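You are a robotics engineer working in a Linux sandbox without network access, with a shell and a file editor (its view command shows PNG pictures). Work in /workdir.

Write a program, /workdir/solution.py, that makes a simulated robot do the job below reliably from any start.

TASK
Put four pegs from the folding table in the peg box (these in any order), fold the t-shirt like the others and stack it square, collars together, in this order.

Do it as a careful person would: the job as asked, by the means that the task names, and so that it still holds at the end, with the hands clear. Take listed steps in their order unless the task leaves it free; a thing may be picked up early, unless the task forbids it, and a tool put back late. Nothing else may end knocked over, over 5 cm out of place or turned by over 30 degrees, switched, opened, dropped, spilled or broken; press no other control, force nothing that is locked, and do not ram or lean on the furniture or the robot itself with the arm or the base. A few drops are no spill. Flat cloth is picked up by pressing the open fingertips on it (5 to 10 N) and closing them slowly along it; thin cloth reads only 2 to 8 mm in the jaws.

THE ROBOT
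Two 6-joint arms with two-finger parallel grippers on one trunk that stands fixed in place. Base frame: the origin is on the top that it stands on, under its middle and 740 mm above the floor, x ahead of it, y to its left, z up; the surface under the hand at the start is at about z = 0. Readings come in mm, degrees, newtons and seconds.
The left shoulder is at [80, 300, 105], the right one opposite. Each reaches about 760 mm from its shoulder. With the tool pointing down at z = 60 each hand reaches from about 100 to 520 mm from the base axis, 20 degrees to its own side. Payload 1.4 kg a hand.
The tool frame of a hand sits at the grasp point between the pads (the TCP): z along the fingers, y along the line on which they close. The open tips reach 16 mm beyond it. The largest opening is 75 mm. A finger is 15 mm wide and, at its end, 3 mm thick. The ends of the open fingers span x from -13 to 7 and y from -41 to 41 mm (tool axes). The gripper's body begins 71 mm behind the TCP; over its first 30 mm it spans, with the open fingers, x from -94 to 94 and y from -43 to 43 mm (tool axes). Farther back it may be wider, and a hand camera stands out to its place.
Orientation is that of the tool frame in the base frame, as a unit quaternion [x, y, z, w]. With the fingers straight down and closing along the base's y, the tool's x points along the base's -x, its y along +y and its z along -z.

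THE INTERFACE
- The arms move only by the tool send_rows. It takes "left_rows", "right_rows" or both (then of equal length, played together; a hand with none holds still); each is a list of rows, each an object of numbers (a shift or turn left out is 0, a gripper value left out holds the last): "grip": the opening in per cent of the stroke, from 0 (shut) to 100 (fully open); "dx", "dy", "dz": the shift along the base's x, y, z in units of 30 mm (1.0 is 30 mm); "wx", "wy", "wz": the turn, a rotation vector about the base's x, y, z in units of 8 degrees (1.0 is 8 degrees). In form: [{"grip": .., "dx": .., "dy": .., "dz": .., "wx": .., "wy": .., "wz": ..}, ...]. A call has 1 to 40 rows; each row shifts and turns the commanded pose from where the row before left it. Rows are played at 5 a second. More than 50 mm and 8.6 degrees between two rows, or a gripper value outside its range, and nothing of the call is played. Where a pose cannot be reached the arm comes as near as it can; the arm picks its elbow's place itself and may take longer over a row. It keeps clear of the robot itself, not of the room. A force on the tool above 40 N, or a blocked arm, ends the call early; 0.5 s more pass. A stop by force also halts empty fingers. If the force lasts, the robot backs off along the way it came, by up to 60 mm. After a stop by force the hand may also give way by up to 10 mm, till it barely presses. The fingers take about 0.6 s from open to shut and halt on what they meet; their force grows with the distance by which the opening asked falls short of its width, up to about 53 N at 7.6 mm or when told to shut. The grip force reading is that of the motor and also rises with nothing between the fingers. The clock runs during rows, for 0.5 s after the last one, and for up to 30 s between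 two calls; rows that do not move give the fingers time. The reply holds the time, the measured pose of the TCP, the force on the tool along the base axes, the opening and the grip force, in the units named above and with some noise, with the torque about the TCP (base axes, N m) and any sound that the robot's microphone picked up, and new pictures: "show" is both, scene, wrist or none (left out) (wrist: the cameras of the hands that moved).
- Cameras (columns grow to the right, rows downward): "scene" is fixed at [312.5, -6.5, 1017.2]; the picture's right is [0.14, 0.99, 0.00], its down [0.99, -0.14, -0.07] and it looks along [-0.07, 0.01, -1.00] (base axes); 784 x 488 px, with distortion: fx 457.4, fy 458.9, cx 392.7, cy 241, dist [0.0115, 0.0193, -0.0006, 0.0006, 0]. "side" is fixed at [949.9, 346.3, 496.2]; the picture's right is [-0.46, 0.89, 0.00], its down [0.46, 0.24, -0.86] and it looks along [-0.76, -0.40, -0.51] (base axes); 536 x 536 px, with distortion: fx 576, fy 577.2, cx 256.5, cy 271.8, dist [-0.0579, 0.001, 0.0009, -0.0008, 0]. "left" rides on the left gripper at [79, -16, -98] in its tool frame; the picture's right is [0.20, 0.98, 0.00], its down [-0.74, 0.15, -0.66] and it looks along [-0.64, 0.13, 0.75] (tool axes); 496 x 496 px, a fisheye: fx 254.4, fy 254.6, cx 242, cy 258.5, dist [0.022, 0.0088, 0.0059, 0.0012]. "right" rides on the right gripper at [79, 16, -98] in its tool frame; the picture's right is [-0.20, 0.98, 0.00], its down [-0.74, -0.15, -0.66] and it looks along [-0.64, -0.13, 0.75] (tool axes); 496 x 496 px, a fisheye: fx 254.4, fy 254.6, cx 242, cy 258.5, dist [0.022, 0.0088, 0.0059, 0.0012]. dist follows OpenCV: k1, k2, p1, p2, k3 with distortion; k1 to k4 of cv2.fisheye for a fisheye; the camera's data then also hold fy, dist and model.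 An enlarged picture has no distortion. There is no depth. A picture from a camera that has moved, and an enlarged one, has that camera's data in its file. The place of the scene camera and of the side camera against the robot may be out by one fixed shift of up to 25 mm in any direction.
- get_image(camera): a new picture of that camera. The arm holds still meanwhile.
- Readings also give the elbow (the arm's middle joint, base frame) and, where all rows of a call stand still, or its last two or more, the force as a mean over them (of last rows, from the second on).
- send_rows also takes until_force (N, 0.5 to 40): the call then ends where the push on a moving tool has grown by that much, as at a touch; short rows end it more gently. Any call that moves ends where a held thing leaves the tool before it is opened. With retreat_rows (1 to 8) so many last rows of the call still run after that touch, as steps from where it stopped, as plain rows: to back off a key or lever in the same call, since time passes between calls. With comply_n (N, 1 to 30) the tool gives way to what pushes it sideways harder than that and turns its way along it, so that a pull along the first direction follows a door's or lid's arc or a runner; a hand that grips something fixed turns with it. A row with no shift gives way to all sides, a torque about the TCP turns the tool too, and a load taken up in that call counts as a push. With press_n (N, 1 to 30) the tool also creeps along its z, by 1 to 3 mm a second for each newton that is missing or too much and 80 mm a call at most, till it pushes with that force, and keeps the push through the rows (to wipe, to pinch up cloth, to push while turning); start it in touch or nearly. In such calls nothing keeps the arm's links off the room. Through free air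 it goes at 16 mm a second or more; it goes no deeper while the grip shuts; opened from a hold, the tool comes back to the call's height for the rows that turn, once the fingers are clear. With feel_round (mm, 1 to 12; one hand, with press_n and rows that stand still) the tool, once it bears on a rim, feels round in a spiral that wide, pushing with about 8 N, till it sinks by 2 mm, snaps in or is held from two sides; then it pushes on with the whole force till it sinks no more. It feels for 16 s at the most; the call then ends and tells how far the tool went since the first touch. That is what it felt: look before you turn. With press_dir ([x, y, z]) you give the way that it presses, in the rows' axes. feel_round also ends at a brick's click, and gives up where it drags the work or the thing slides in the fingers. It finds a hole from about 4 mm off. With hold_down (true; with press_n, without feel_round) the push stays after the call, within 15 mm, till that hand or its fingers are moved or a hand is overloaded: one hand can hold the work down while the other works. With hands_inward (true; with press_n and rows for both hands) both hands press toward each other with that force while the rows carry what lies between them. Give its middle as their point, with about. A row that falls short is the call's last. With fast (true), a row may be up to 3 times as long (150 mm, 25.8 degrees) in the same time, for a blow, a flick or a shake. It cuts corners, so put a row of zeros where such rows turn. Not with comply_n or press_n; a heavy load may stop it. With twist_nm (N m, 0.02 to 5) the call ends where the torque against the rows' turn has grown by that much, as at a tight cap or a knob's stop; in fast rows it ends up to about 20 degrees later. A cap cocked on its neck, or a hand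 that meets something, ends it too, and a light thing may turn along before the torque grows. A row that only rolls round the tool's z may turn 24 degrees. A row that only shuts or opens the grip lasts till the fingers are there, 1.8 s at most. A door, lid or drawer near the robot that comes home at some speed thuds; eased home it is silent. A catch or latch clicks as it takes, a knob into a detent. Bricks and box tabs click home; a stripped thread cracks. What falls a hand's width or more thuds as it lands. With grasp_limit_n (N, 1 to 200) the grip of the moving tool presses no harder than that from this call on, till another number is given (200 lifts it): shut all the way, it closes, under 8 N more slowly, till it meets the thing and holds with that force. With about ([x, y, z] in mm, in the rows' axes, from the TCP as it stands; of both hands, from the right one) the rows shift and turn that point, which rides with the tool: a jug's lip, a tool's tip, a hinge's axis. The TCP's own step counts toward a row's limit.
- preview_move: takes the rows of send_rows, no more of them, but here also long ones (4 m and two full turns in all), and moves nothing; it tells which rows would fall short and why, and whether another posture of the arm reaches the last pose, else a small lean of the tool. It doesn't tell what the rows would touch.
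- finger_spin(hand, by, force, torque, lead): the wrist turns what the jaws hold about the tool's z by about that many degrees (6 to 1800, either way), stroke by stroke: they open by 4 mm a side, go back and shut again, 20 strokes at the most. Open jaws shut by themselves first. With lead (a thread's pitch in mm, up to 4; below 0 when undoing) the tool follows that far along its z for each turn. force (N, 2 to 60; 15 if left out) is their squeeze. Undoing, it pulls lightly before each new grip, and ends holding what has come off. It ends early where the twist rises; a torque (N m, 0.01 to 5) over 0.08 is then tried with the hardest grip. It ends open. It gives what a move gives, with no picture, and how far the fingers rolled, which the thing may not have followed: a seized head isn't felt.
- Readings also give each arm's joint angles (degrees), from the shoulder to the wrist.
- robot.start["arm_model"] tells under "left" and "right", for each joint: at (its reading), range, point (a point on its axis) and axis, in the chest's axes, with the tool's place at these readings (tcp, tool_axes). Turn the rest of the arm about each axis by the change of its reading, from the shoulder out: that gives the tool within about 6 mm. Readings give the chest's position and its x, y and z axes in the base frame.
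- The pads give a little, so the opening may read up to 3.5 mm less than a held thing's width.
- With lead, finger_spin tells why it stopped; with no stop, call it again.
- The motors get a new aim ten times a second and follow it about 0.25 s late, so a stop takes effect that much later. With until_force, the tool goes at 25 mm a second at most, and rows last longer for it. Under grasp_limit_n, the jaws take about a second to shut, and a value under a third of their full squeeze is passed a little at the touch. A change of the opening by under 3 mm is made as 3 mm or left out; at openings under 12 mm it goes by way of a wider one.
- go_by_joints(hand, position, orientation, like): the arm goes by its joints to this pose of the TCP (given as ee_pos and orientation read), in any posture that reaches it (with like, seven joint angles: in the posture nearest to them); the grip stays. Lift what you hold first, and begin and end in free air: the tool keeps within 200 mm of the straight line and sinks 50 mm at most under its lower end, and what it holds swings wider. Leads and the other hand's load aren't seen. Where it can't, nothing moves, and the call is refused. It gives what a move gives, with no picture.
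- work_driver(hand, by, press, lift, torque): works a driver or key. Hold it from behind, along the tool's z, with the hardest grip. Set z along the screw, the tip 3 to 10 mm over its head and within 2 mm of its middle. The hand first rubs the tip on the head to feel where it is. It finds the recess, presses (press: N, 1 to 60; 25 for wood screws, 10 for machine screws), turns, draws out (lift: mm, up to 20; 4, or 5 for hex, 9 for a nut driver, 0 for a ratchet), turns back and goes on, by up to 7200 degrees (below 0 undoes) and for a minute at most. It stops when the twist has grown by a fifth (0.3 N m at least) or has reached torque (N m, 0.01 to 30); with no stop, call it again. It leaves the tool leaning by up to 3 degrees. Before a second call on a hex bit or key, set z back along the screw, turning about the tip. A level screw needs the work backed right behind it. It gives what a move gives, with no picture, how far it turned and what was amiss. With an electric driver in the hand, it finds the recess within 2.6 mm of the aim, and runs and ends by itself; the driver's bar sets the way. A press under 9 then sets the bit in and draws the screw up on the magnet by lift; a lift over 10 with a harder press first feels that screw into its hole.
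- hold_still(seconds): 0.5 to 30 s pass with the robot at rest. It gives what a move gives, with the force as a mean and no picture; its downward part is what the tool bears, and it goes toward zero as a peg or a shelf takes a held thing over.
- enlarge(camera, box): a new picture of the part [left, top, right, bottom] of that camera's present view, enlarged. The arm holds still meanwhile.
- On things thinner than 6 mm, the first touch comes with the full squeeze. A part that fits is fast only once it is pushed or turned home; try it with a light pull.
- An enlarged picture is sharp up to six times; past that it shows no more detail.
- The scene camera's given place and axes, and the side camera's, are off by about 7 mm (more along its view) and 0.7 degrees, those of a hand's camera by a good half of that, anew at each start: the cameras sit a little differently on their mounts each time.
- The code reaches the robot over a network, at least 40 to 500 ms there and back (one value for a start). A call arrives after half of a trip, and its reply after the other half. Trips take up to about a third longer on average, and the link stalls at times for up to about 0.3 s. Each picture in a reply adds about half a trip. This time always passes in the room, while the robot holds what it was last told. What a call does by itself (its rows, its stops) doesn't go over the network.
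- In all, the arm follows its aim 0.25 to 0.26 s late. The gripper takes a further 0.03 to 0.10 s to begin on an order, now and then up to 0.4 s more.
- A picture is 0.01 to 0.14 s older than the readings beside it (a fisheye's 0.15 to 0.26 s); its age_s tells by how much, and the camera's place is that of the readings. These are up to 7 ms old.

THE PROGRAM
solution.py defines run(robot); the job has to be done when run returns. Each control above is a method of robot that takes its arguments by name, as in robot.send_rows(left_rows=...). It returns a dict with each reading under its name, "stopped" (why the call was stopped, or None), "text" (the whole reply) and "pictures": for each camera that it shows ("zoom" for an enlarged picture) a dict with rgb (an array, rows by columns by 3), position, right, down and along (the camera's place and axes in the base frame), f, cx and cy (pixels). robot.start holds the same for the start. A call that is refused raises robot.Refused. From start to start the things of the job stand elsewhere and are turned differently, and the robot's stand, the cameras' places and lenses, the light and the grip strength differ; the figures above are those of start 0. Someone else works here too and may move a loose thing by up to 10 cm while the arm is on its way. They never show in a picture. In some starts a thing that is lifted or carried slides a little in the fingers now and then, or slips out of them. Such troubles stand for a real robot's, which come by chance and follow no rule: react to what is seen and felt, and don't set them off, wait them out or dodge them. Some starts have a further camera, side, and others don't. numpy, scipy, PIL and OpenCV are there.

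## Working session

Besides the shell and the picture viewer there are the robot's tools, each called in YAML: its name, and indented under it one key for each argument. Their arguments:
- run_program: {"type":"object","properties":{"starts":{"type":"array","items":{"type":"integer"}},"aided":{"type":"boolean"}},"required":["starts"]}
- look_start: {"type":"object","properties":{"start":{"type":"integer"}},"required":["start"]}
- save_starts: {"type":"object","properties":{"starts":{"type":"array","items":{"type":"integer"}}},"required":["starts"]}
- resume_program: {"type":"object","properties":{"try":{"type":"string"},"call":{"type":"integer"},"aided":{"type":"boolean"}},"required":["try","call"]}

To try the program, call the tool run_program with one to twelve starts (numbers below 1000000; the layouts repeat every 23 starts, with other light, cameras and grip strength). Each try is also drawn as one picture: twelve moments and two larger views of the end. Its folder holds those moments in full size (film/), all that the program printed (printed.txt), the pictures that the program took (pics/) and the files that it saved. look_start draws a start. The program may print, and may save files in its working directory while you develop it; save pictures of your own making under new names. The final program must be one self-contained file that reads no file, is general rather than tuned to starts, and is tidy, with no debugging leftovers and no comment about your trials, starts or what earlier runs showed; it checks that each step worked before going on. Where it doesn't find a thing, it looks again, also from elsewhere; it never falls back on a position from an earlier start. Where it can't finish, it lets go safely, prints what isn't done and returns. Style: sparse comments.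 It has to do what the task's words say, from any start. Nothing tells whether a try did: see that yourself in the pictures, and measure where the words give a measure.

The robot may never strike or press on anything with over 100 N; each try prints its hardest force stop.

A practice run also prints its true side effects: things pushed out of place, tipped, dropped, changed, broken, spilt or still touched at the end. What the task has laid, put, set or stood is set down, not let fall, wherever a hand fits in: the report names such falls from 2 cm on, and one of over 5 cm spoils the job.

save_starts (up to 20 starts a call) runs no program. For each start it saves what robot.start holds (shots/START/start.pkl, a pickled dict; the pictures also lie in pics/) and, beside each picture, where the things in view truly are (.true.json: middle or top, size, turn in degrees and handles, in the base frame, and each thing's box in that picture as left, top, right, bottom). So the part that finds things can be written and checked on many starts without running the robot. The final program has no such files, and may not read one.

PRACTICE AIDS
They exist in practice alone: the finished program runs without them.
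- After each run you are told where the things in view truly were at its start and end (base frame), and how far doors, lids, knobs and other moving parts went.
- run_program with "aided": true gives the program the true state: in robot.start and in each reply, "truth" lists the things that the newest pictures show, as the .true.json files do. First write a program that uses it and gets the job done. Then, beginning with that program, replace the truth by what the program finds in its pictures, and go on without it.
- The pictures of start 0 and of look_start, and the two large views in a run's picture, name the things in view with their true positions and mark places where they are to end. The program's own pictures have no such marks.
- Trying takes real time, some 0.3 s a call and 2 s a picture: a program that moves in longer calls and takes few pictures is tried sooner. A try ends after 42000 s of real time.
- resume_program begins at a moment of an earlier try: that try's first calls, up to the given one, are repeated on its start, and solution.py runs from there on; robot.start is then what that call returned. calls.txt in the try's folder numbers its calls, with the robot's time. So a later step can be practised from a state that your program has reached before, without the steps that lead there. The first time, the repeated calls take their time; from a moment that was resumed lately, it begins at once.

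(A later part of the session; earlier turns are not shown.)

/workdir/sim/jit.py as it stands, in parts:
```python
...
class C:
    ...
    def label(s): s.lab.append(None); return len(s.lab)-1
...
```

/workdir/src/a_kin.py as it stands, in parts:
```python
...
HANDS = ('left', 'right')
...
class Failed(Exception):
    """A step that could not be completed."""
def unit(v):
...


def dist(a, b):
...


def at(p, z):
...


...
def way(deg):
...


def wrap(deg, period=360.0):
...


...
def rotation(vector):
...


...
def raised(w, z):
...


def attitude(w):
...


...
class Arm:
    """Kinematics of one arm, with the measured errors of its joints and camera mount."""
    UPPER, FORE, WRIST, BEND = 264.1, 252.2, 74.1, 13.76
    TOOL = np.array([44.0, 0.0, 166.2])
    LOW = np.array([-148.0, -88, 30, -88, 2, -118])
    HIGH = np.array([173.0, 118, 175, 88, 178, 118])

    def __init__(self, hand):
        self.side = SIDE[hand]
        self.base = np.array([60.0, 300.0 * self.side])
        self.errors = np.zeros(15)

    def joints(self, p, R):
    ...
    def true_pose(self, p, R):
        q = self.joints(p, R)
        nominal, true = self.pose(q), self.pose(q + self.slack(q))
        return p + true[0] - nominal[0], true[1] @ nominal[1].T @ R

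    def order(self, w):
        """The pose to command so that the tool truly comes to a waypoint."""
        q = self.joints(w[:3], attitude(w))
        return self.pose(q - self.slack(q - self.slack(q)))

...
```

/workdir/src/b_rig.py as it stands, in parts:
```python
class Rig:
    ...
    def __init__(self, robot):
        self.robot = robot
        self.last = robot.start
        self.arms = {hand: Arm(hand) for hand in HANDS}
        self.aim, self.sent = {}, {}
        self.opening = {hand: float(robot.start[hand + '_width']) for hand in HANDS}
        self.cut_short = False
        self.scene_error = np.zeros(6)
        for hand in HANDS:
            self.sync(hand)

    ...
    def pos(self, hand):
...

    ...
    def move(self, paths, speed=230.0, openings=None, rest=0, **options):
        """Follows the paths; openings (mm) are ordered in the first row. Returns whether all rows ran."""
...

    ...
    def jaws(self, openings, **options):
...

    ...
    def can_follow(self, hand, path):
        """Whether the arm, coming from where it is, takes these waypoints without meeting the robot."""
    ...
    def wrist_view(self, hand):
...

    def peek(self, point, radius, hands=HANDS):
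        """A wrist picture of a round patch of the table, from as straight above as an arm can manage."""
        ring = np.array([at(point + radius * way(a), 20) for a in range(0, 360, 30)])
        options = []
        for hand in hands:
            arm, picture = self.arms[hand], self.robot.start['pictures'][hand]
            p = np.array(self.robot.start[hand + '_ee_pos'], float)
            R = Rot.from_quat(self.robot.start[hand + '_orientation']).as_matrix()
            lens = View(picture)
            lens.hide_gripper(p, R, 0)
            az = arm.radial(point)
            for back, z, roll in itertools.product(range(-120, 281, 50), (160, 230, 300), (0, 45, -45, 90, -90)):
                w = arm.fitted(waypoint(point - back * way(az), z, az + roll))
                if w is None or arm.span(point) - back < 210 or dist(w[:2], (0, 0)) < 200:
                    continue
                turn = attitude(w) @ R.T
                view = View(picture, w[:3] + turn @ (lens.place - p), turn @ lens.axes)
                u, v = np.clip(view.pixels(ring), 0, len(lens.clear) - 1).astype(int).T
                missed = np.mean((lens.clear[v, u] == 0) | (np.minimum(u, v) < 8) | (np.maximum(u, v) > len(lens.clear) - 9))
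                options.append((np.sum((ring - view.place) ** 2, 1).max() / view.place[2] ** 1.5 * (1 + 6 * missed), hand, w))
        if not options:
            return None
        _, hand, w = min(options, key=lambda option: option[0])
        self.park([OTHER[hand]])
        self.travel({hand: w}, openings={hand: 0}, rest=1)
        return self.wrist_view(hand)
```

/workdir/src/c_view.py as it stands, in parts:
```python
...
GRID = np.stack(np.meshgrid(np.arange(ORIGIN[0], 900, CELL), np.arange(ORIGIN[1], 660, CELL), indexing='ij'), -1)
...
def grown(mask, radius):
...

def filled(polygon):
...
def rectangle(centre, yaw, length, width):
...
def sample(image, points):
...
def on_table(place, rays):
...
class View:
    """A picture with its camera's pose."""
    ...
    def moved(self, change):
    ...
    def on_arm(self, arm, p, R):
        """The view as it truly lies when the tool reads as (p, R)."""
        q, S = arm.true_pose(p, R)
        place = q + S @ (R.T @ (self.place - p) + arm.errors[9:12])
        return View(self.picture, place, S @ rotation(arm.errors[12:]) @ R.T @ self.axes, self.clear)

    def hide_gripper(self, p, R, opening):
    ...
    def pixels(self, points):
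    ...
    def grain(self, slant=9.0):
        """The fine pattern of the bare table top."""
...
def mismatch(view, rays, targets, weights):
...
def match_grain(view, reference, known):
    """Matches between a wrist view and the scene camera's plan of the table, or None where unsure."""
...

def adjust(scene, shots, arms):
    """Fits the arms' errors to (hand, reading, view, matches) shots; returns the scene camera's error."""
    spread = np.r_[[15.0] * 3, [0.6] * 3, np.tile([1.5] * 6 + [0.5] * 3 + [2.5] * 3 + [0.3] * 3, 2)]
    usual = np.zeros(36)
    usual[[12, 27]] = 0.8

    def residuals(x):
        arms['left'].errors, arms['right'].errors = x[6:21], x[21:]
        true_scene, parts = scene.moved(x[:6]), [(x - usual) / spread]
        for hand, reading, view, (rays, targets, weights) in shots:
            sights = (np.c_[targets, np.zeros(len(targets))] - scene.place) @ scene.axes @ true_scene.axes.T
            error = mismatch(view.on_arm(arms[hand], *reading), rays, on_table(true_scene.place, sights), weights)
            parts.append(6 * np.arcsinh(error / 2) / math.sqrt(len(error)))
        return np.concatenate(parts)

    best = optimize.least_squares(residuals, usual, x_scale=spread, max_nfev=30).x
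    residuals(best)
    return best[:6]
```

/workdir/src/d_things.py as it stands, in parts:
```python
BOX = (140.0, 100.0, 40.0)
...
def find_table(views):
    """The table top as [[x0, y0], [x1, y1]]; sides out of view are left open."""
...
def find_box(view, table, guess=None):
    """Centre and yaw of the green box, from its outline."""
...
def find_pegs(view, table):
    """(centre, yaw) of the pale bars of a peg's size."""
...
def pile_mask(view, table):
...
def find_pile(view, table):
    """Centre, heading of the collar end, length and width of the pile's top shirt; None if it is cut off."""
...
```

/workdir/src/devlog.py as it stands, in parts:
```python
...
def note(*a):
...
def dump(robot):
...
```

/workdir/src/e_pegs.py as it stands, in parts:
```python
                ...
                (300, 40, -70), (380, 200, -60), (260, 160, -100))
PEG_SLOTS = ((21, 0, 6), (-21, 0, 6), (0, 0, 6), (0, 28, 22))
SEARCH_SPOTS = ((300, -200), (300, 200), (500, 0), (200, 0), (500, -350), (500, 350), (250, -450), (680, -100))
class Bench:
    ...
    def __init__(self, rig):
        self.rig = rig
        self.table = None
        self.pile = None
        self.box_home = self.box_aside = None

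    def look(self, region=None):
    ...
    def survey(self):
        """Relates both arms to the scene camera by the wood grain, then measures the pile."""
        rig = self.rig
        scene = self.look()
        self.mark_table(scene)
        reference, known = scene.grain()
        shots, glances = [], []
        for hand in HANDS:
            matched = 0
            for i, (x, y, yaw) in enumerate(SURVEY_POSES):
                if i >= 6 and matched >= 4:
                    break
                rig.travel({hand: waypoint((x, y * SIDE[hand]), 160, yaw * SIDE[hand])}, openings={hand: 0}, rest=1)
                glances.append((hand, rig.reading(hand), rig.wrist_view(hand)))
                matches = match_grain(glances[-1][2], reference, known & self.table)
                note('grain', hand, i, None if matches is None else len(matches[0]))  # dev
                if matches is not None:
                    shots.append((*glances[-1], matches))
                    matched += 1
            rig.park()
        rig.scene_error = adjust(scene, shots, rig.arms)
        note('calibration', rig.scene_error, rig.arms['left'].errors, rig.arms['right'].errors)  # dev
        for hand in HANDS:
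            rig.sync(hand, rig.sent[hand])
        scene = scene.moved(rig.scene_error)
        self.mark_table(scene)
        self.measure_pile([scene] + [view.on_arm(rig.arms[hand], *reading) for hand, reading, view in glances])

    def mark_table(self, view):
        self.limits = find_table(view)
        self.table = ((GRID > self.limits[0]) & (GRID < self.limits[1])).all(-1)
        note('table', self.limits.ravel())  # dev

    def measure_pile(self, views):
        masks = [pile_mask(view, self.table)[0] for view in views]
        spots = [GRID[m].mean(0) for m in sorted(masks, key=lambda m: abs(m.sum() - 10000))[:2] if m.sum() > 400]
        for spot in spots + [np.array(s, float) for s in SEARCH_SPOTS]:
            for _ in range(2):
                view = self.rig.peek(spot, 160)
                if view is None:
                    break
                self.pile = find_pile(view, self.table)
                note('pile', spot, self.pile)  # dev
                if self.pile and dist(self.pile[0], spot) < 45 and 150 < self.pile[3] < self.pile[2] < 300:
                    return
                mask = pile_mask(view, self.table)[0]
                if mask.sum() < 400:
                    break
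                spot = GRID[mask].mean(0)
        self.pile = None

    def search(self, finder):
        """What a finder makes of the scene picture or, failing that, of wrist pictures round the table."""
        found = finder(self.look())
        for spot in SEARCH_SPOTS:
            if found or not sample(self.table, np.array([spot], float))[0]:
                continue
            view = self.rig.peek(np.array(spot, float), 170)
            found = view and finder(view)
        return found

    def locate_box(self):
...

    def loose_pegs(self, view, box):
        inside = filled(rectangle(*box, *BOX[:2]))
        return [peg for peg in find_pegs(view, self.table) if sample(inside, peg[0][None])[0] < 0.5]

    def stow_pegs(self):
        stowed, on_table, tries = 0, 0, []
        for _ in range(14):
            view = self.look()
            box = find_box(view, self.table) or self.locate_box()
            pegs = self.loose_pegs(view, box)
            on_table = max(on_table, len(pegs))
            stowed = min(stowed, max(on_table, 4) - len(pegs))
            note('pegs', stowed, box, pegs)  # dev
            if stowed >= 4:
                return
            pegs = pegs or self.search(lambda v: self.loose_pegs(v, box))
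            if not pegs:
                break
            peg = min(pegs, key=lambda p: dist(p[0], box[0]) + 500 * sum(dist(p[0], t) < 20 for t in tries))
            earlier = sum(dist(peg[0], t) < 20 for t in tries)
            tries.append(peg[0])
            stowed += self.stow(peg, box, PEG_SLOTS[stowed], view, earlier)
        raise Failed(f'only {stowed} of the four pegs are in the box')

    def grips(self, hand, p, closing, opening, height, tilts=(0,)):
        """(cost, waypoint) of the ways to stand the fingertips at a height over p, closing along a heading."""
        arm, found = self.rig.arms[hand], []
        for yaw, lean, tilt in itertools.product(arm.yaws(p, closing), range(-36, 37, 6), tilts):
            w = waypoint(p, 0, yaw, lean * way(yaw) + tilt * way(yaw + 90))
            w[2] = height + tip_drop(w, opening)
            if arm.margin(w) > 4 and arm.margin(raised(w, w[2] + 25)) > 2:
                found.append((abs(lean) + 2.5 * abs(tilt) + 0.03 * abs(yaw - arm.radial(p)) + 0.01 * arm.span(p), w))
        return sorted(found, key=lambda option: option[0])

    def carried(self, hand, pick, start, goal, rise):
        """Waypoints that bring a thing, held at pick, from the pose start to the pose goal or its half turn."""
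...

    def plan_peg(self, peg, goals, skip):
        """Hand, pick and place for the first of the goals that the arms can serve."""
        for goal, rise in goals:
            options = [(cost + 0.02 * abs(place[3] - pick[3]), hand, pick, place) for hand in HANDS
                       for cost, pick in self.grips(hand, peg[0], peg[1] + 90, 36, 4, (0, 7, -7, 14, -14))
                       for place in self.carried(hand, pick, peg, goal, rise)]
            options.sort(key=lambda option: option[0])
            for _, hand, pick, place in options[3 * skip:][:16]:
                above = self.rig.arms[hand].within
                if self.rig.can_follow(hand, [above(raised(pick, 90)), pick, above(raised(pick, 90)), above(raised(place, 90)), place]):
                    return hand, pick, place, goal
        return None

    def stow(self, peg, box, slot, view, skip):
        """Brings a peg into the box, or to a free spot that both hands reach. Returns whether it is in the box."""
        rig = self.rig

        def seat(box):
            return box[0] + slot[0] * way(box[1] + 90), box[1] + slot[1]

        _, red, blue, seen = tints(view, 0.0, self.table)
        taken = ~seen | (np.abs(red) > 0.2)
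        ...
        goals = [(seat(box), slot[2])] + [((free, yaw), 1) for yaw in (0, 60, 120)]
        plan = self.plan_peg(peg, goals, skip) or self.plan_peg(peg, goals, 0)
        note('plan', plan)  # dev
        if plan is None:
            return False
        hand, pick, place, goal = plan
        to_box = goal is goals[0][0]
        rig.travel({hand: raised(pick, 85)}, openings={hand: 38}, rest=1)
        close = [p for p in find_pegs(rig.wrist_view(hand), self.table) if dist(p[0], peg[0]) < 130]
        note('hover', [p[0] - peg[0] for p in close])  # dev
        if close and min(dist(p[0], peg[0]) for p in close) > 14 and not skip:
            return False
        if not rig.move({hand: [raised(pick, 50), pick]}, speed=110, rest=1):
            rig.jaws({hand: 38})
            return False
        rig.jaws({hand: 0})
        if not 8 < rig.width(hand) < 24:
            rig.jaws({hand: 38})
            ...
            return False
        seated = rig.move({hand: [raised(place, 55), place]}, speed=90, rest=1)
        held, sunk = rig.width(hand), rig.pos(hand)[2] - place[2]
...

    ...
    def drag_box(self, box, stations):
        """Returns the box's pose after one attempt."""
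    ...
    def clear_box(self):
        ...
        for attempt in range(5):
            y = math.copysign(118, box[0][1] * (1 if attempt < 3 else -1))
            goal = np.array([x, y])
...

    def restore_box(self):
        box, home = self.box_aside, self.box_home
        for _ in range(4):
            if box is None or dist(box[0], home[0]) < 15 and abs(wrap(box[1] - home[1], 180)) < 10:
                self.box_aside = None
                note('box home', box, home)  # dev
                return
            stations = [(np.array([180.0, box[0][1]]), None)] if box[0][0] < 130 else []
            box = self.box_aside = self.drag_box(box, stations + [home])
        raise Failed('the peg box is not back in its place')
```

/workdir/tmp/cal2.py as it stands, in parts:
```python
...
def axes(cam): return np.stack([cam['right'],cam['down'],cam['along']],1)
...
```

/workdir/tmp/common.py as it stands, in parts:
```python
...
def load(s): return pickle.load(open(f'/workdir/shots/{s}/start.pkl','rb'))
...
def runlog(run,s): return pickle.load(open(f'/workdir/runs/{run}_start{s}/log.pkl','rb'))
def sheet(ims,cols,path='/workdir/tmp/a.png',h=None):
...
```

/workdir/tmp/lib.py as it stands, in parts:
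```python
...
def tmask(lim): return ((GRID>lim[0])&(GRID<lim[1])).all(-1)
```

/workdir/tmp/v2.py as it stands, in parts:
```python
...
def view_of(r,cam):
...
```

```bash
cd /workdir && python3 - <<'EOF'
p='src/e_pegs.py'; s=open(p).read()
def rep(a,b):
    global s
    assert s.count(a)==1,(s.count(a),a)
    s=s.replace(a,b)
rep("PEG_SLOTS = ((21, 0, 6), (-21, 0, 6), (0, 0, 6), (0, 28, 22))","PEG_SLOTS = ((23, 0, 6), (-23, 0, 6), (0, 0, 7), (0, 28, 22))")
rep("        self.table = None\n","        self.limits = self.table = None\n")
rep("        self.mark_table(scene)\n        reference","        self.mark_table([scene])\n        reference")
rep('''        scene = scene.moved(rig.scene_error)
        self.mark_table(scene)
        self.measure_pile([scene] + [view.on_arm(rig.arms[hand], *reading) for hand, reading, view in glances])

    def mark_table(self, view):
        self.limits = find_table(view)
''','''        views = [scene.moved(rig.scene_error)] + [view.on_arm(rig.arms[h], *reading) for h, reading, view in glances]
        self.mark_table(views)
        self.measure_pile(views)

    def mark_table(self, views):
        self.limits = find_table(views)
''')
old=s[s.index("    def measure_pile"):s.index("    def search")]
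rep(old,'''    def measure_pile(self, views):
        masks = [pile_mask(view, self.table)[0] for view in views]
        spots = [GRID[m].mean(0) for m in sorted(masks, key=lambda m: abs(m.sum() - 10000))[:2] if m.sum() > 400]
        for spot in spots + [np.array(s, float) for s in SEARCH_SPOTS]:
            for radius in (150, 180, 210):
                view = self.rig.peek(spot, radius)
                if view is None:
                    break
                pile = find_pile(view, self.table)
                note('pile', spot, pile)  # dev
                if pile and dist(pile[0], spot) < 45 and 150 < pile[3] < pile[2] < 300:
                    self.pile = pile
                    return
                mask = pile_mask(view, self.table)[0]
                if mask.sum() < 1500:
                    break
                spot = GRID[mask].mean(0)

''')
old=s[s.index("    def loose_pegs"):s.index("    def grips")]
rep(old,'''    def loose_pegs(self, view, box):
        taken = filled(rectangle(*box, *BOX[:2]))
        for arm in self.rig.arms.values():
            taken |= filled(rectangle(arm.base + (0, 130 * arm.side), 0, 130, 380))
        if self.pile:
            taken |= grown(filled(rectangle(*self.pile)), 12)
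        return [peg for peg in find_pegs(view, self.table) if sample(taken, peg[0][None])[0] < 0.5]

    def stow_pegs(self):
        stowed, tries, box = 0, [], None
        for _ in range(14):
            view = self.look()
            box = find_box(view, self.table, box) or self.locate_box()
            pegs = self.loose_pegs(view, box)
            note('pegs', stowed, box, pegs)  # dev
            if not pegs and stowed >= 4:
                return
            pegs = pegs or self.search(lambda v: self.loose_pegs(v, box))
            if not pegs:
                break
            peg = min(pegs, key=lambda p: dist(p[0], box[0]) + 500 * sum(dist(p[0], t) < 20 for t in tries))
            earlier = sum(dist(peg[0], t) < 20 for t in tries)
            tries.append(peg[0])
            stowed += self.stow(peg, box, PEG_SLOTS[min(stowed, 3)], view, earlier)
        if stowed < 4:
            raise Failed(f'only {stowed} of the four pegs are in the box')

''')
old=s[s.index("    def plan_peg"):s.index("    def stow(self")]
rep(old,'''    def plan_peg(self, peg, goals, skip):
        """Hand, pick and place for the first of the goals that the arms can serve."""
        refused = set()
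        for (goal, rise), shift in itertools.product(goals, (0, 24, -24)):
            picks = [(cost, hand, pick) for hand in HANDS for cost, pick in
                     self.grips(hand, peg[0] + shift * way(peg[1]), peg[1] + 90, 36, 4, (0, 7, -7, 14, -14))]
            options = [(cost + 0.02 * abs(place[3] - pick[3]), hand, pick, place) for cost, hand, pick in picks
                       if (hand, *pick) not in refused for place in self.carried(hand, pick, peg, goal, rise)]
            options.sort(key=lambda option: option[0])
            for _, hand, pick, place in options[2 * skip:][:14]:
                above = self.rig.arms[hand].within
                path = [above(raised(pick, 90)), pick, above(raised(pick, 90)), above(raised(place, 90)), place]
                if self.rig.can_follow(hand, path):
                    return hand, pick, place, goal
                if not self.rig.can_follow(hand, path[:2]):
                    refused.add((hand, *pick))
        return None

''')
rep("            y = math.copysign(118,","            y = math.copysign(124,")
old=s[s.index("    def restore_box"):]
rep(old,'''    def restore_box(self):
        box, home = self.box_aside, self.box_home
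        for attempt in range(6):
            if box is None or dist(box[0], home[0]) < 15 and abs(wrap(box[1] - home[1], 180)) < 10:
                self.box_aside = None
                note('box home', box, home)  # dev
                return
            stations = [(np.array([190.0, box[0][1]]), None)] if box[0][0] < 130 else []
            if attempt % 2 and dist(box[0], home[0]) > 60:
                stations.append((np.array([260.0, (box[0][1] + home[0][1]) / 2]), box[1]))
            else:
                stations.append(home)
            box = self.box_aside = self.drag_box(box, stations)
        raise Failed('the peg box is not back in its place')
''')
open(p,'w').write(s)
p='src/b_rig.py'; s=open(p).read()
rep("* (1 + 6 * missed)","* (1 + 12 * missed)")
open(p,'w').write(s)
EOF
grep -v '^  #' runs/007_start0/log.txt | sed -n 17,19p | cut -c1-150; awk '/^plan/{c++} c==1' runs/007_start0/log.txt | head -9 | cut -c1-200;  for s in 1 5 8 10 13 16 21 22; do echo == $s $(grep -c '^plan' runs/007_start$s/log.txt) $(grep '^place\|^hover' runs/007_start$s/log.txt | cut -c1-40 | tr '\n' ' '); done
```

```text
pegs 0 [[336.6, -203.0], 113.49] [[[131.1, -236.2], 93.49], [[178.5, 27.2], 141.17], [[544.0, -73.4], 140.27], [[569.0, 153.4], 109.08]]
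plan ['right', [131.1, -236.2, 22.3, 93.5, -7.0, -0.4], [317.3, -211.3, 28.3, 113.5, -6.4, -2.8], [[317.3, -211.3], 113.49]]
hover [[0.5, 6.5]]
plan ['right', [131.1, -236.2, 22.3, 93.5, -7.0, -0.4], [317.3, -211.3, 28.3, 113.5, -6.4, -2.8], [[317.3, -211.3], 113.49]]
  #44 t=75.7 +9s send_rows 15 r[131, -236, 85] w37.9 F[-2, -1, 0]
  #45 t=None +3s get_image right 
  # shirt [[345, 146, 21], [324, 149, 1], [315, 74, 1], [295, 238, 7]] [266.0, 134.0, 1.0] 0.19
hover [[0.5, 6.5]]
  #46 t=77.8 +7s send_rows 5 r[131, -236, 28] w37.9 F[-3, -1, 1] right hand out of reach, approached as far as the arm can: row 4 (row 4: the arm would meet the robot's body; short by 5.0 mm and 0.0 d
  #47 t=78.9 +2s send_rows 1 r[131, -236, 29] w37.9 F[-2, 0, 0]
  #48 t=83.0 +8s send_rows 16 r[114, -601, 200] w37.9 F[-1, -1, 0]
  #49 t=None +3s get_image scene 
== 1 4 hover [] place True 15.0 2.51 hover [[0.3, 0.4]] place True 15.0 3.05 hover [[1.0, 0.3]] place True 15.0 2.44 hover [[-0.3, -0.9]] place True 15.0 4.72
== 5 4 hover [[2.8, 1.5]] place True 14.9 5.76 hover [] place True 14.6 10.28 hover [[0.5, -0.9]] place True 14.9 7.05 hover [[5.1, 1.7]] place True 14.9 18.27
== 8 4 hover [[6.5, 2.3]] place True 14.8 3.83 hover [[-21.0, 119.7], [3.4, -4.3]] place True 14.8 3.01 hover [[2.1, 0.9]] place True 15.2 -3.04 hover [[1.9, 3.2]] place True 14.8 5.11
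== 10 6 hover [] hover [[-107.1, 5.7]] hover [[2.7, 1.4]] place True 15.0 2.84 hover [[1.7, -1.9]] place True 15.0 17.89 hover [[5.9, 2.1]] place True 15.0 -1.78 hover [] place True 15.0 3.65
== 13 4 hover [[-98.5, -58.4], [-29.6, 108.8], [ place True 14.8 1.61 hover [[3.4, 1.3]] place True 15.1 13.46 hover [[5.8, 3.4]] place True 14.8 3.79 hover [[2.0, 4.0]] place True 14.8 13.7
== 16 12 hover [[0.7, 0.8]] place True 15.0 4.17 hover [[3.1, 0.8]] place True 15.0 14.57 hover [[-5.6, 9.1]] hover [[1.1, -0.5]] place True 15.1 3.35 hover [[-6.3, 6.4]] hover [] hover [] hover [] hover [[-4.7, 7.9]] hover [] hover [] place True 14.6 2.6 hover [[-5.4, -0.2]] place True 15.0 13.73
== 21 6 hover [[0.3, 1.3]] place True 15.0 1.22 hover [[1.5, 5.0]] place True 15.0 14.57 hover [[1.4, -2.1]] place True 15.0 9.13 hover [[3.9, 9.0]] hover [[4.9, 10.6]] hover [[2.6, 7.0]] place True 15.0 7.94
== 22 5 hover [[-94.4, -48.1], [1.6, 0.4]] place True 15.0 2.01 hover [[4.0, -0.6]] place True 15.0 12.92 hover [[86.2, 81.2]] hover [[7.5, 3.5]] place True 14.9 8.82 hover [[-1.0, 3.6]] place True 14.9 16.87
```

```bash
cd /workdir && for s in 16 21; do echo == $s; grep -v preview runs/007_start$s/log.txt | grep -v '# shirt' | awk '/^plan/{print; n=0; next} /^hover/{print; n=3; next} n>0{print; n--}' | cut -c1-150 | grep -v '^box\|get_image' | sed -n '9,44p' | sed 's/t=[0-9.]* +[0-9]*s send_rows//'; done 2>&1 | head -70
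```

```text
== 16
  #91  1 r[262, -123, 22] w15.0 F[0, 0, 0]
  #92  11 r[449, -158, 86] w15.0 F[-3, -1, -1]
plan ['left', [590.0, 100.9, 20.5, -69.2, 12.8, -33.7], [312.0, -6.0, 21.5, 0.0, 36.0, 0.0], [[312.0, -6.0], 0]]
hover [[-5.6, 9.1]]
  #102  5 l[590, 99, 23] w38.0 F[-4, 1, -1]
  #103  1 l[590, 99, 23] w0.0 F[-2, 1, -1]
  #104  1 l[590, 99, 23] w38.0 F[-3, 1, 0]
plan ['right', [178.8, 10.7, 20.0, 20.7, 0.0, 0.0], [461.4, -176.4, 26.0, 35.2, 0.0, 0.0], [[461.4, -176.4], 35.2]]
hover [[1.1, -0.5]]
  #110  5 r[179, 13, 22] w38.0 F[0, 0, 1]
  #111  1 r[179, 12, 21] w15.1 F[-1, -1, 0]
  #112  13 r[460, -177, 86] w15.1 F[-3, 0, 0]
plan ['left', [589.9, 100.8, 25.3, -69.1, 21.6, -17.4], [280.0, 0.0, 26.3, 0.0, 24.0, 14.0], [[280.0, 0.0], 0]]
hover [[-6.3, 6.4]]
  #122  5 l[588, 100, 21] w38.0 F[-3, 1, -1]
  #123  1 l[589, 100, 21] w0.0 F[3, -2, 1]
  #124  1 l[588, 100, 20] w38.0 F[-1, 0, -1]
plan ['left', [602.2, 107.0, 20.5, -63.0, 16.4, -32.1], [280.0, 0.0, 21.5, 0.0, 36.0, 0.0], [[280.0, 0.0], 0]]
hover []
  #130  5 l[603, 105, 24] w38.0 F[-5, 1, -2]
  #131  1 l[603, 105, 24] w0.0 F[-3, 0, -1]
  #132  1 l[603, 105, 24] w38.0 F[1, 0, 0]
plan ['left', [602.3, 106.7, 20.5, -63.1, 16.3, -32.1], [280.0, 0.0, 21.5, -0.0, 36.0, -0.0], [[280.0, 0.0], 0]]
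hover []
  #138  5 l[604, 105, 23] w38.0 F[-8, 2, -2]
  #139  1 l[604, 105, 23] w0.0 F[-3, 1, 0]
  #140  1 l[602, 106, 18] w38.0 F[1, 0, 0]
plan ['left', [602.3, 106.7, 20.5, -63.0, 16.4, -32.1], [280.0, 0.0, 21.5, -0.0, 36.0, -0.0], [[280.0, 0.0], 0]]
hover []
  #146  5 l[603, 105, 23] w38.0 F[-6, 2, 0]
  #147  1 l[602, 105, 20] w0.0 F[3, -1, 2]
  #148  1 l[602, 105, 23] w38.0 F[-4, 1, 0]
plan ['left', [602.2, 107.0, 20.5, -62.9, 16.4, -32.1], [280.0, 0.0, 21.5, -0.0, 36.0, -0.0], [[280.0, 0.0], 0]]
hover [[-4.7, 7.9]]
  #154  5 l[602, 105, 20] w38.0 F[-4, 0, 0]
  #155  1 l[602, 105, 20] w0.0 F[4, -2, 1]
== 21
  #49  1 r[273, -207, 24] w15.0 F[1, 0, 0]
  #50  11 r[450, -264, 88] w15.0 F[-3, -1, 0]
plan ['right', [286.9, -91.9, 20.0, -48.1, 0.0, 0.0], [452.1, -284.4, 26.0, 29.0, 0.0, 0.0], [[452.1, -284.4], 28.95]]
hover [[1.4, -2.1]]
  #60  5 r[289, -91, 21] w37.9 F[-1, 1, 0]
  #61  1 r[289, -91, 20] w15.0 F[-1, 2, 0]
  #62  16 r[454, -284, 86] w15.0 F[-3, 0, -1]
plan ['right', [33.6, -124.6, 20.0, 69.3, 0.0, 0.0], [452.1, -284.5, 42.0, 56.4, 0.0, 0.0], [[452.1, -284.5], 56.44]]
hover [[3.9, 9.0]]
  #72  5 r[36, -124, 50] w37.9 F[0, 0, 2] right hand out of reach, approached as far as the arm can: row 3 (row 3: the arm would 
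  #73  1 r[36, -124, 50] w37.9 F[1, 0, 1]
  #74  16 r[112, -597, 198] w37.9 F[0, 2, -1]
plan ['right', [33.6, -124.6, 20.9, 69.1, 4.3, 11.2], [451.9, -284.2, 42.9, 56.4, 6.6, 10.0], [[451.9, -284.2], 56.38]]
hover [[4.9, 10.6]]
  #80  5 r[31, -123, 22] w37.9 F[0, -1, 3] right hand out of reach, approached as far as the arm can: row 4 (row 4: the arm would
  #81  1 r[31, -123, 23] w37.9 F[-1, 0, 2]
  #82  16 r[118, -603, 197] w37.9 F[0, 2, -2]
plan ['right', [33.7, -124.6, 22.9, 69.5, -8.7, -3.2], [452.8, -285.8, 44.9, 56.7, -9.1, -1.2], [[452.8, -285.8], 236.66]]
hover [[2.6, 7.0]]
  #90  5 r[38, -126, 25] w37.9 F[-1, 0, 3]
  #91  1 r[37, -126, 26] w15.0 F[-1, 0, 1]
  #92  18 r[459, -290, 87] w15.0 F[-3, 0, -1]
```

```bash
cd /workdir/tmp && cat > v6.py <<'EOF'
from v2 import *
st,L=runlog('007',16); ims=[]
for i,l in enumerate(L):
    if l[0]=='note' and l[1][0]=='hover' and L[i-1][1]['camera']=='left':
        n,kw,r=L[i-1]; v=view_of(r,'left'); im=v.picture['rgb'].copy(); pl=[m for m in L[:i] if m[0]=='note' and m[1][0]=='plan'][-1][1][1]
        for z,c in((8,(255,0,0)),(40,(0,255,0)),(85,(0,0,255))): cv2.circle(im,tuple(v.pixels(at(pl[1],z)).astype(int).tolist()),3,c,-1)
        ims.append(label(im[100:450,70:420],r['call']))
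print(L[[i for i,l in enumerate(L) if l[0]=='note' and l[1][0]=='calibration'][0]][1]); print([l[1][1:] for l in L if l[0]=='note' and l[1][0]=='grain'])
sheet(ims[:8],4,h=420)
EOF
python3 v6.py | sed 's/array//g' | tr -d '\n' | cut -c1-1200
```

```text
('calibration', ([ 6.66169247,  5.93001452, -7.03666491,  0.30082416,  0.43914194,        2.04658121]), ([-2.41703777,  0.01852216,  1.52128906,  2.48652535, -0.53037842,       -1.58836266,  1.29841374,  0.25761865,  0.26188661, -2.63249716,       -1.81297392, -1.18737149,  0.04048262, -0.45533741,  0.12554268]), ([ 2.1533443 , -0.61838909,  0.02440271, -2.24731614, -0.25266773,        0.52170148,  0.82405105, -0.02588544, -0.03303576,  0.76222149,        5.60711319,  1.45599842, -0.1387082 ,  0.10856325, -0.15024849]))[('left', 0, 182), ('left', 1, 136), ('left', 2, 144), ('left', 3, 92), ('left', 4, None), ('left', 5, 172), ('right', 0, 200), ('right', 1, 126), ('right', 2, 111), ('right', 3, 122), ('right', 4, 99), ('right', 5, 182)]
```

View /workdir/tmp/a.png

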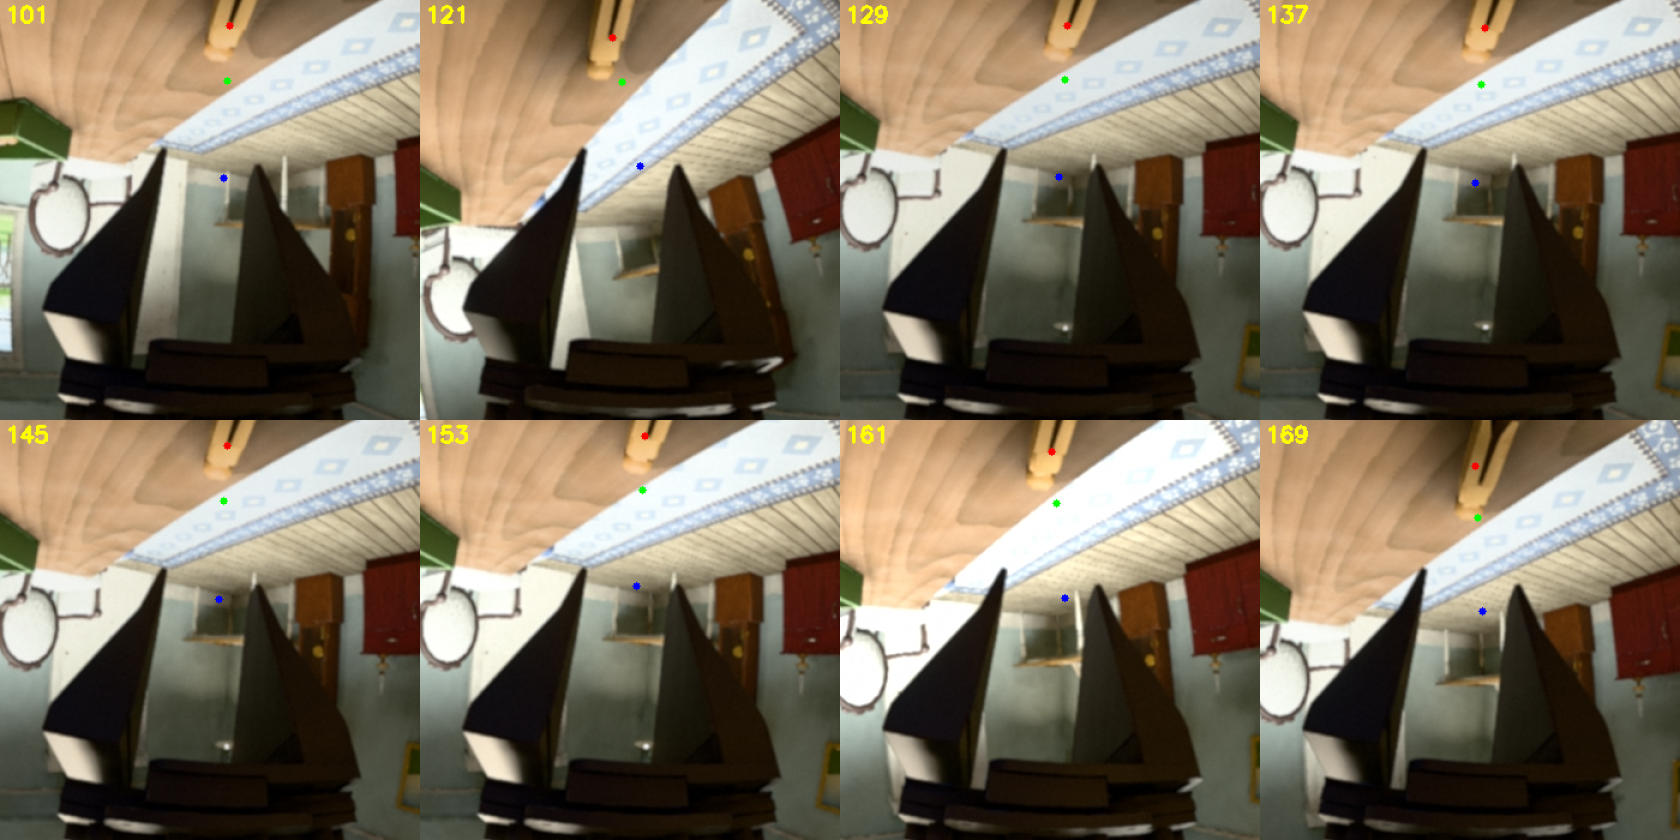

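```bash
cd /workdir/tmp && cat > cal4.py <<'EOF'
from v2 import *
import glob,pickle,os
def data(s):
    f=f'/workdir/tmp/cal_{s}.pkl'
    st,L=runlog('007',s)
    k=[i for i,l in enumerate(L) if l[0]=='note' and l[1][0]=='calibration'][0]
    G=[l for l in L[:k] if l[0]=='get_image']; scene=View(G[0][2]['pictures']['scene'])
    views=[]
    for n,kw,r in G[1:]:
        h=kw['camera']; v=View(r['pictures'][h]); views.append((h,r['reading'][h],v,r['widths'][h]))
    if os.path.exists(f): M=pickle.load(open(f,'rb'))
    else:
        ref,known=scene.grain(); known&=tmask(find_table([scene])); M=[]
        for h,rd,v,w in views: v.hide_gripper(*rd,w); M.append(match_grain(v,ref,known))
        pickle.dump(M,open(f,'wb'))
    return st,L,scene,[(h,rd,v,m) for (h,rd,v,w),m in zip(views,M) if m is not None]
class Arm2(Arm):
    def true_pose(self,p,R):
        q,S=Arm.true_pose(self,p,R); return q+self.b,S
def adjust2(scene,shots,st,sb,sp,sj=1.5):
    arms={h:Arm2(h) for h in HANDS}
    spread=np.r_[[15.]*3,[.6]*3,np.tile([sj]*3+[1.5]*3+[.5]*3+[2.5]*3+[.3]*3,2),[sb]*6]; usual=np.zeros(42); usual[[12,27]]=.8
    def res(x):
        arms['left'].errors,arms['right'].errors=x[6:21],x[21:36]; arms['left'].b,arms['right'].b=x[36:39],x[39:]
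        ts,parts=scene.moved(x[:6]),[(x-usual)/spread]
        for h in HANDS:
            p=np.array(st[h+'_ee_pos']); parts.append((arms[h].true_pose(p,Rot.from_quat(st[h+'_orientation']).as_matrix())[0]-p)/sp)
        for hand,reading,view,(rays,targets,weights) in shots:
            sights=(np.c_[targets,np.zeros(len(targets))]-scene.place)@scene.axes@ts.axes.T
            e=mismatch(view.on_arm(arms[hand],*reading),rays,on_table(ts.place,sights),weights); parts.append(6*np.arcsinh(e/2)/math.sqrt(len(e)))
        return np.concatenate(parts)
    o=optimize.least_squares(res,usual,x_scale=spread,max_nfev=30); r=res(o.x)
    return o.x,arms,(r[48:]**2).sum()/len(shots),r[42:48]*sp
if __name__=='__main__':
  for d in sorted(glob.glob('/workdir/runs/007_*')):
    s=int(d.split('start')[1]); st,L,scene,shots=data(s)
    T=np.array([t['centre'][:2] for t in st['truth'] if t['name']=='peg']); out=f'{s:2d}'
    tm=[L[i-1][2]['reading']['right'] for i,l in enumerate(L) if l[0]=='note' and l[1][0]=='timing']
    for sb,sp in((.01,1e3),(25,5)):
        x,arms,c,e0=adjust2(scene,shots,st,sb,sp); v=scene.moved(x[:6]); P=np.array([p for p,y in find_pegs(v,tmask(find_table([v])))])
        E=np.array([min(P-t,key=np.linalg.norm) for t in T]); E=E[np.linalg.norm(E,axis=1)<40]
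        out+=f' | c{c:5.2f} peg {np.round(E.mean(0))} sd {np.round(E.std(0))} z {np.mean([arms["right"].true_pose(*r)[0][2]-16 for r in tm]) if tm else 0:4.1f}'
    print(out,'b',np.round(x[36:]),'e0',np.round(e0))
EOF
python3 cal4.py | sed 's/\. / /g; s/\.\]/]/g; s/  */ /g'
```

```text
 0 | c 2.95 peg [-11 -4] sd [1 1] z 4.8 | c 2.50 peg [-2 -0] sd [2 2] z 7.0 b [ 4 6 6 8 -2 5] e0 [ 0 1 0 -2 -2 4]
 1 | c 1.25 peg [-17 3] sd [2 1] z 2.7 | c 1.36 peg [-1 -0] sd [3 2] z 6.0 b [15 -1 8 13 -3 9] e0 [-1 3 2 -1 -2 3]
10 | c 1.35 peg [ 1 -2] sd [1 0] z 0.5 | c 1.11 peg [-1 -1] sd [1 1] z -0.7 b [-5 -2 3 -1 1 -3] e0 [-0 -1 -1 0 2 -1]
13 | c 2.98 peg [-11 0] sd [1 2] z 5.1 | c 2.50 peg [-4 -1] sd [2 1] z 7.1 b [12 6 3 4 -0 5] e0 [-2 2 2 -1 -1 5]
16 | c 4.53 peg [-1 12] sd [2 5] z 1.9 | c 3.44 peg [1 1] sd [2 1] z 2.4 b [ 19 1 -6 -12 -1 1] e0 [-1 1 -4 -0 -0 1]
19 | c 2.15 peg [ 1 -4] sd [1 0] z 0.0 | c 2.11 peg [-2 -1] sd [0 0] z 0.0 b [-5 2 1 -4 3 -1] e0 [-1 -2 -0 -1 1 -2]
21 | c 2.49 peg [-14 -4] sd [1 2] z 2.3 | c 2.36 peg [-1 -4] sd [3 1] z 3.3 b [ 4 -0 4 14 -3 2] e0 [-2 3 5 0 -3 2]
22 | c 2.35 peg [-9 1] sd [1 2] z 3.5 | c 1.99 peg [-2 -4] sd [1 1] z 5.7 b [11 2 4 5 -6 5] e0 [-2 3 0 -1 -3 4]
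 3 | c 1.95 peg [-19 -2] sd [1 0] z -0.2 | c 1.67 peg [-1 -3] sd [3 2] z 2.3 b [15 3 11 17 -4 5] e0 [-1 2 7 -0 -3 3]
 4 | c 3.45 peg [1 1] sd [1 1] z 0.0 | c 3.27 peg [ 0 -2] sd [1 1] z 0.0 b [ 1 0 3 -2 -4 -4] e0 [-1 1 5 -1 1 -0]
 5 | c 4.75 peg [5 7] sd [3 3] z -0.4 | c 3.94 peg [-2 0] sd [1 1] z -2.8 b [ 12 1 -2 -17 1 -9] e0 [-1 -1 -4 -0 -0 -4]
 8 | c 1.95 peg [2 5] sd [3 2] z -0.9 | c 2.00 peg [-3 -2] sd [2 2] z -0.3 b [ 1 -4 -2 -7 -3 -0] e0 [-1 -2 -7 1 2 -3]
```

```bash
cd /workdir/tmp && cat > cal5.py <<'EOF'
from cal4 import *
D=[]
for d in sorted(glob.glob('/workdir/runs/007_*')):
    s=int(d.split('start')[1]); st,L,scene,shots=data(s)
    tm=[L[i-1][2]['reading']['right'] for i,l in enumerate(L) if l[0]=='note' and l[1][0]=='timing']
    bad=[L[i+1][2]['reading']['left'] for i,l in enumerate(L) if s==16 and l[0]=='note' and l[1][0]=='hover' and L[i-1][1]['camera']=='left']
    D.append((s,{k:v for k,v in st.items() if k!='pictures'},scene,shots,tm,bad))
import cal4,inspect
src=inspect.getsource(adjust2)
for name,a,b,sp,sj in (('base','[sb]*6','[25]*6',5,1.5),('bz small','[sb]*6','[25,25,2]*2',np.array([5,5,1e3]),1.5),('bz small sj.7','[sb]*6','[25,25,2]*2',np.array([5,5,1e3]),.7),('sj.7','[sb]*6','[25]*6',np.array([4,4,4]),.7),('tight','[sb]*6','[25]*6',np.array([2,2,2]),1.5),('loosez','[sb]*6','[25]*6',np.array([4,4,20]),1.5)):
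    exec(src.replace(a,b).replace(',r[42:48]*sp',''))
    Z=[];C=[];PE=[]
    for s,st,scene,shots,tm,bad in D:
        x,arms,c=adjust2(scene,shots,st,25,sp,sj); C.append(c)
        if tm: Z.append(np.mean([arms["right"].true_pose(*r)[0][2]-16 for r in tm]))
        if bad: zb=np.round([arms['left'].true_pose(*r)[0][2] for r in bad])
    print(name,'c',round(np.mean(C),2),'z',np.round(Z),round(np.std(Z),1),zb)
EOF
python3 cal5.py | sed 's/\. / /g; s/\.\]/]/g; s/  */ /g'
```

```text
base c 2.35 z [ 7 6 -1 7 2 3 6 2 -3 -0] 3.3 [26 23 27 26 25 23 28 20]
bz small c 2.38 z [ 6 3 0 6 2 3 4 1 -1 -1] 2.4 [26 23 27 25 25 23 27 19]
bz small sj.7 c 2.4 z [ 5 4 0 6 2 3 4 1 -1 -1] 2.3 [27 25 28 27 26 24 29 21]
sj.7 c 2.36 z [ 6 5 -0 6 3 3 5 1 -2 0] 2.7 [27 24 28 27 26 24 29 20]
tight c 2.39 z [ 4 4 0 4 2 1 3 -0 -0 2] 1.7 [28 25 29 27 27 25 29 21]
loosez c 2.35 z [ 8 7 -1 9 2 4 7 4 -4 -2] 4.3 [25 22 26 25 24 22 27 19]
```

```bash
cd /workdir && python3 - <<'EOF'
def edit(p,*pairs):
    s=open(p).read()
    for a,b in pairs:
        assert s.count(a)==1,(p,s.count(a),a)
        s=s.replace(a,b)
    open(p,'w').write(s)
edit('src/a_kin.py',
("np.zeros(15)","np.zeros(18)"),
("with the measured errors of its joints and camera mount.","with the measured errors of its joints, its camera mount and its place."),
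("return p + true[0] - nominal[0], true","return p + true[0] - nominal[0] + self.errors[15:], true"),
('''        q = self.joints(w[:3], attitude(w))
        return self.pose''','''        q = self.joints(w[:3] - self.errors[15:], attitude(w))
        return self.pose'''),
('''        q = self.joints(w[:3], attitude(w))
        if q[2]''','''        q = self.joints(w[:3] - self.errors[15:], attitude(w))
        if q[2]'''))
edit('src/c_view.py',
("rotation(arm.errors[12:])","rotation(arm.errors[12:15])"),
("def adjust(scene, shots, arms):","def adjust(scene, shots, arms, homes):"),
("[2.5] * 3 + [0.3] * 3, 2)]\n    usual = np.zeros(36)\n    usual[[12, 27]] = 0.8","[2.5] * 3 + [0.3] * 3 + [25] * 3, 2)]\n    usual = np.zeros(42)\n    usual[[12, 30]] = 0.8"),
("x[6:21], x[21:]","x[6:24], x[24:]"),
("[(x - usual) / spread]\n","[(x - usual) / spread]\n        parts += [(arms[hand].true_pose(p, R)[0] - p) / 2 for hand, (p, R) in homes.items()]\n"))
edit('src/b_rig.py',
("        self.scene_error = np.zeros(6)\n","        self.scene_error = np.zeros(6)\n        self.homes = {hand: self.reading(hand) for hand in HANDS}\n"),
('''            p = np.array(self.robot.start[hand + '_ee_pos'], float)
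            R = Rot.from_quat(self.robot.start[hand + '_orientation']).as_matrix()
''','''            p, R = self.homes[hand]
'''))
edit('src/e_pegs.py',
("adjust(scene, shots, rig.arms)","adjust(scene, shots, rig.arms, rig.homes)"),
("peg[1] + 90, 36, 4, (0,","peg[1] + 90, 36, 2, (0,"),
("path = [above(raised(pick, 90)), pick, above(raised(pick, 90)), above(raised(place, 90)), place]",
 "inward = pick - np.r_[9 * unit(pick[:2] - self.rig.arms[hand].base), 4, 0, 0, 0]\n                path = [above(raised(pick, 90)), above(inward), pick, above(raised(pick, 90)), above(raised(place, 90)), place]"),
('''        close = [p for p in find_pegs(rig.wrist_view(hand), self.table) if dist(p[0], peg[0]) < 130]
        note('hover', [p[0] - peg[0] for p in close])  # dev
        if close and min(dist(p[0], peg[0]) for p in close) > 14 and not skip:
            return False
        if not rig.move({hand: [raised(pick, 50), pick]}, speed=110, rest=1):
            rig.jaws({hand: 38})
            return False
        rig.jaws({hand: 0})
''','''        others = [p[0] for p in find_pegs(view, self.table) if dist(p[0], peg[0]) > 5]
        close = [p[0] - peg[0] for p in find_pegs(rig.wrist_view(hand), self.table)
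                 if dist(p[0], peg[0]) < 130 and all(dist(p[0], other) > 20 for other in others)]
        note('hover', close)  # dev
        if close and min(map(np.linalg.norm, close)) > 14 and not skip:
            return False
        rig.move({hand: raised(pick, 45)}, speed=150)
        rig.move({hand: raised(pick, pick[2] - 7)}, speed=45, rest=1)
        note('touch', rig.pos(hand) - pick[:3])  # dev
        if rig.pos(hand)[2] > pick[2] + 9:
            rig.move({hand: raised(pick, 85)})
            return False
        rig.move({hand: raised(pick, rig.pos(hand)[2] + 1)}, speed=45)
        rig.jaws({hand: 0})
'''),
("PEG_SLOTS = ((23, 0, 6), (-23, 0, 6), (0, 0, 7), (0, 28, 22))","PEG_SLOTS = ((23, 0, 7), (-23, 0, 7), (0, 0, 9), (0, 28, 23))"),
("seated = rig.move({hand: [raised(place, 55), place]}, speed=90, rest=1)","rig.move({hand: raised(place, 62)}, speed=120)\n        seated = rig.move({hand: place}, speed=50, rest=1)"))
EOF
cat > tmp/edit.py <<'EOF'
def edit(p,*pairs):
    p='/workdir/'+p; s=open(p).read()
    for a,b in pairs:
        if isinstance(a,tuple): a=s[s.index(a[0]):s.index(a[1],s.index(a[0])+1) if a[1] else None]
        assert s.count(a)==1,(p,s.count(a),a)
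        s=s.replace(a,b)
    open(p,'w').write(s)
EOF
sed -n '/def stow(self/,/def plan_drag/p' src/e_pegs.py | tail -32
```

```text
        if rig.pos(hand)[2] > pick[2] + 9:
            rig.move({hand: raised(pick, 85)})
            return False
        rig.move({hand: raised(pick, rig.pos(hand)[2] + 1)}, speed=45)
        rig.jaws({hand: 0})
        if not 8 < rig.width(hand) < 24:
            rig.jaws({hand: 38})
            return False
        heap = grown(shirt_mask(view, self.table, 50.0), 60)
        way_over = np.array(rig.arms[hand].route(pick, place, 0))[:, :2]
        height = 145 if sample(heap, np.linspace(way_over[:-1], way_over[1:], 6)).any() else 85
        rig.move({hand: rig.arms[hand].route(pick, place, height) + [raised(place, 85)]}, rest=1)
        if to_box and rig.width(hand) > 8:
            now = find_box(rig.wrist_view(hand), self.table, box)
            note('box', now and (now[0] - box[0], wrap(now[1] - box[1], 180)))  # dev
            if now and (dist(now[0], box[0]) > 9 or abs(wrap(now[1] - box[1], 180)) > 8):
                box = self.locate_box()
                options = self.carried(hand, pick, peg, seat(box), slot[2])
                to_box = bool(options)
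                place = options[0] if options else raised(pick, pick[2] + 1)
                rig.travel({hand: raised(place, 85)}, rest=1)
        if rig.width(hand) < 8:
            return False
        rig.move({hand: raised(place, 62)}, speed=120)
        seated = rig.move({hand: place}, speed=50, rest=1)
        held, sunk = rig.width(hand), rig.pos(hand)[2] - place[2]
        note('place', seated, held, sunk)  # dev
        rig.jaws({hand: held + 7})
        rig.move({hand: rig.here(hand, 80)}, speed=150)
        return to_box and held > 8

    def plan_drag(self, box, stations):
```

```bash
cd /workdir && for s in 0 2 3 5 6 7 9 13 14 16 21 11; do echo $s $(grep '^variant' runs/005_start$s/log.txt | cut -d' ' -f2-5) $(grep -B1 '^pinch' runs/005_start$s/log.txt | grep -o ' [lr]\[[^]]*\] w[0-9.]*' | sed 's/\[.*\]//' | tr '\n' ' '); done; cat > tmp/v7.py <<'EOF'
from common import *
ims=[]
for s in (0,2,9,21):
    st,L=runlog('005',s)
    W=[(i,h,r['pictures'][h]) for i,(n,k,r) in enumerate(L) if isinstance(r,dict) for h in('left','right') if h in (r.get('pictures') or {}) and k.get('show')=='wrist']
    for i,h,p in W[-6:]: ims.append(label(p['rgb'][120:400,100:380],f'{s} {i}{h[0]}'))
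sheet(ims,6,h=300)
EOF
cd tmp; python3 v7.py
```

```text
0 35 pos tangent False l w2.4 r w7.1 r w2.2
2 55 pos tangent True l w7.7 r w6.7 r w4.2
3 35 press tangent True l w4.3 r w13.0 r w34.8
5 55 press tangent False l w2.2 r w7.8 r w5.7
6 35 pos tangent True l w2.9 r w3.2 r w4.5
7 55 pos tangent True l w6.4 r w4.8 r w4.8
9 35 press tangent False l w2.2 r w4.3 r w2.2
13 55 press tangent True l w4.3 r w7.6 r w4.7
14 35 pos tangent True l w5.0 r w4.0 r w2.3
16 55 pos tangent False l w2.2 r w5.0 r w8.6
21 35 press tangent True l w4.1 r w3.4 r w4.1
11 55 press tangent True r w4.4 l w12.3 l w0.0 l w0.0 l w0.0
```

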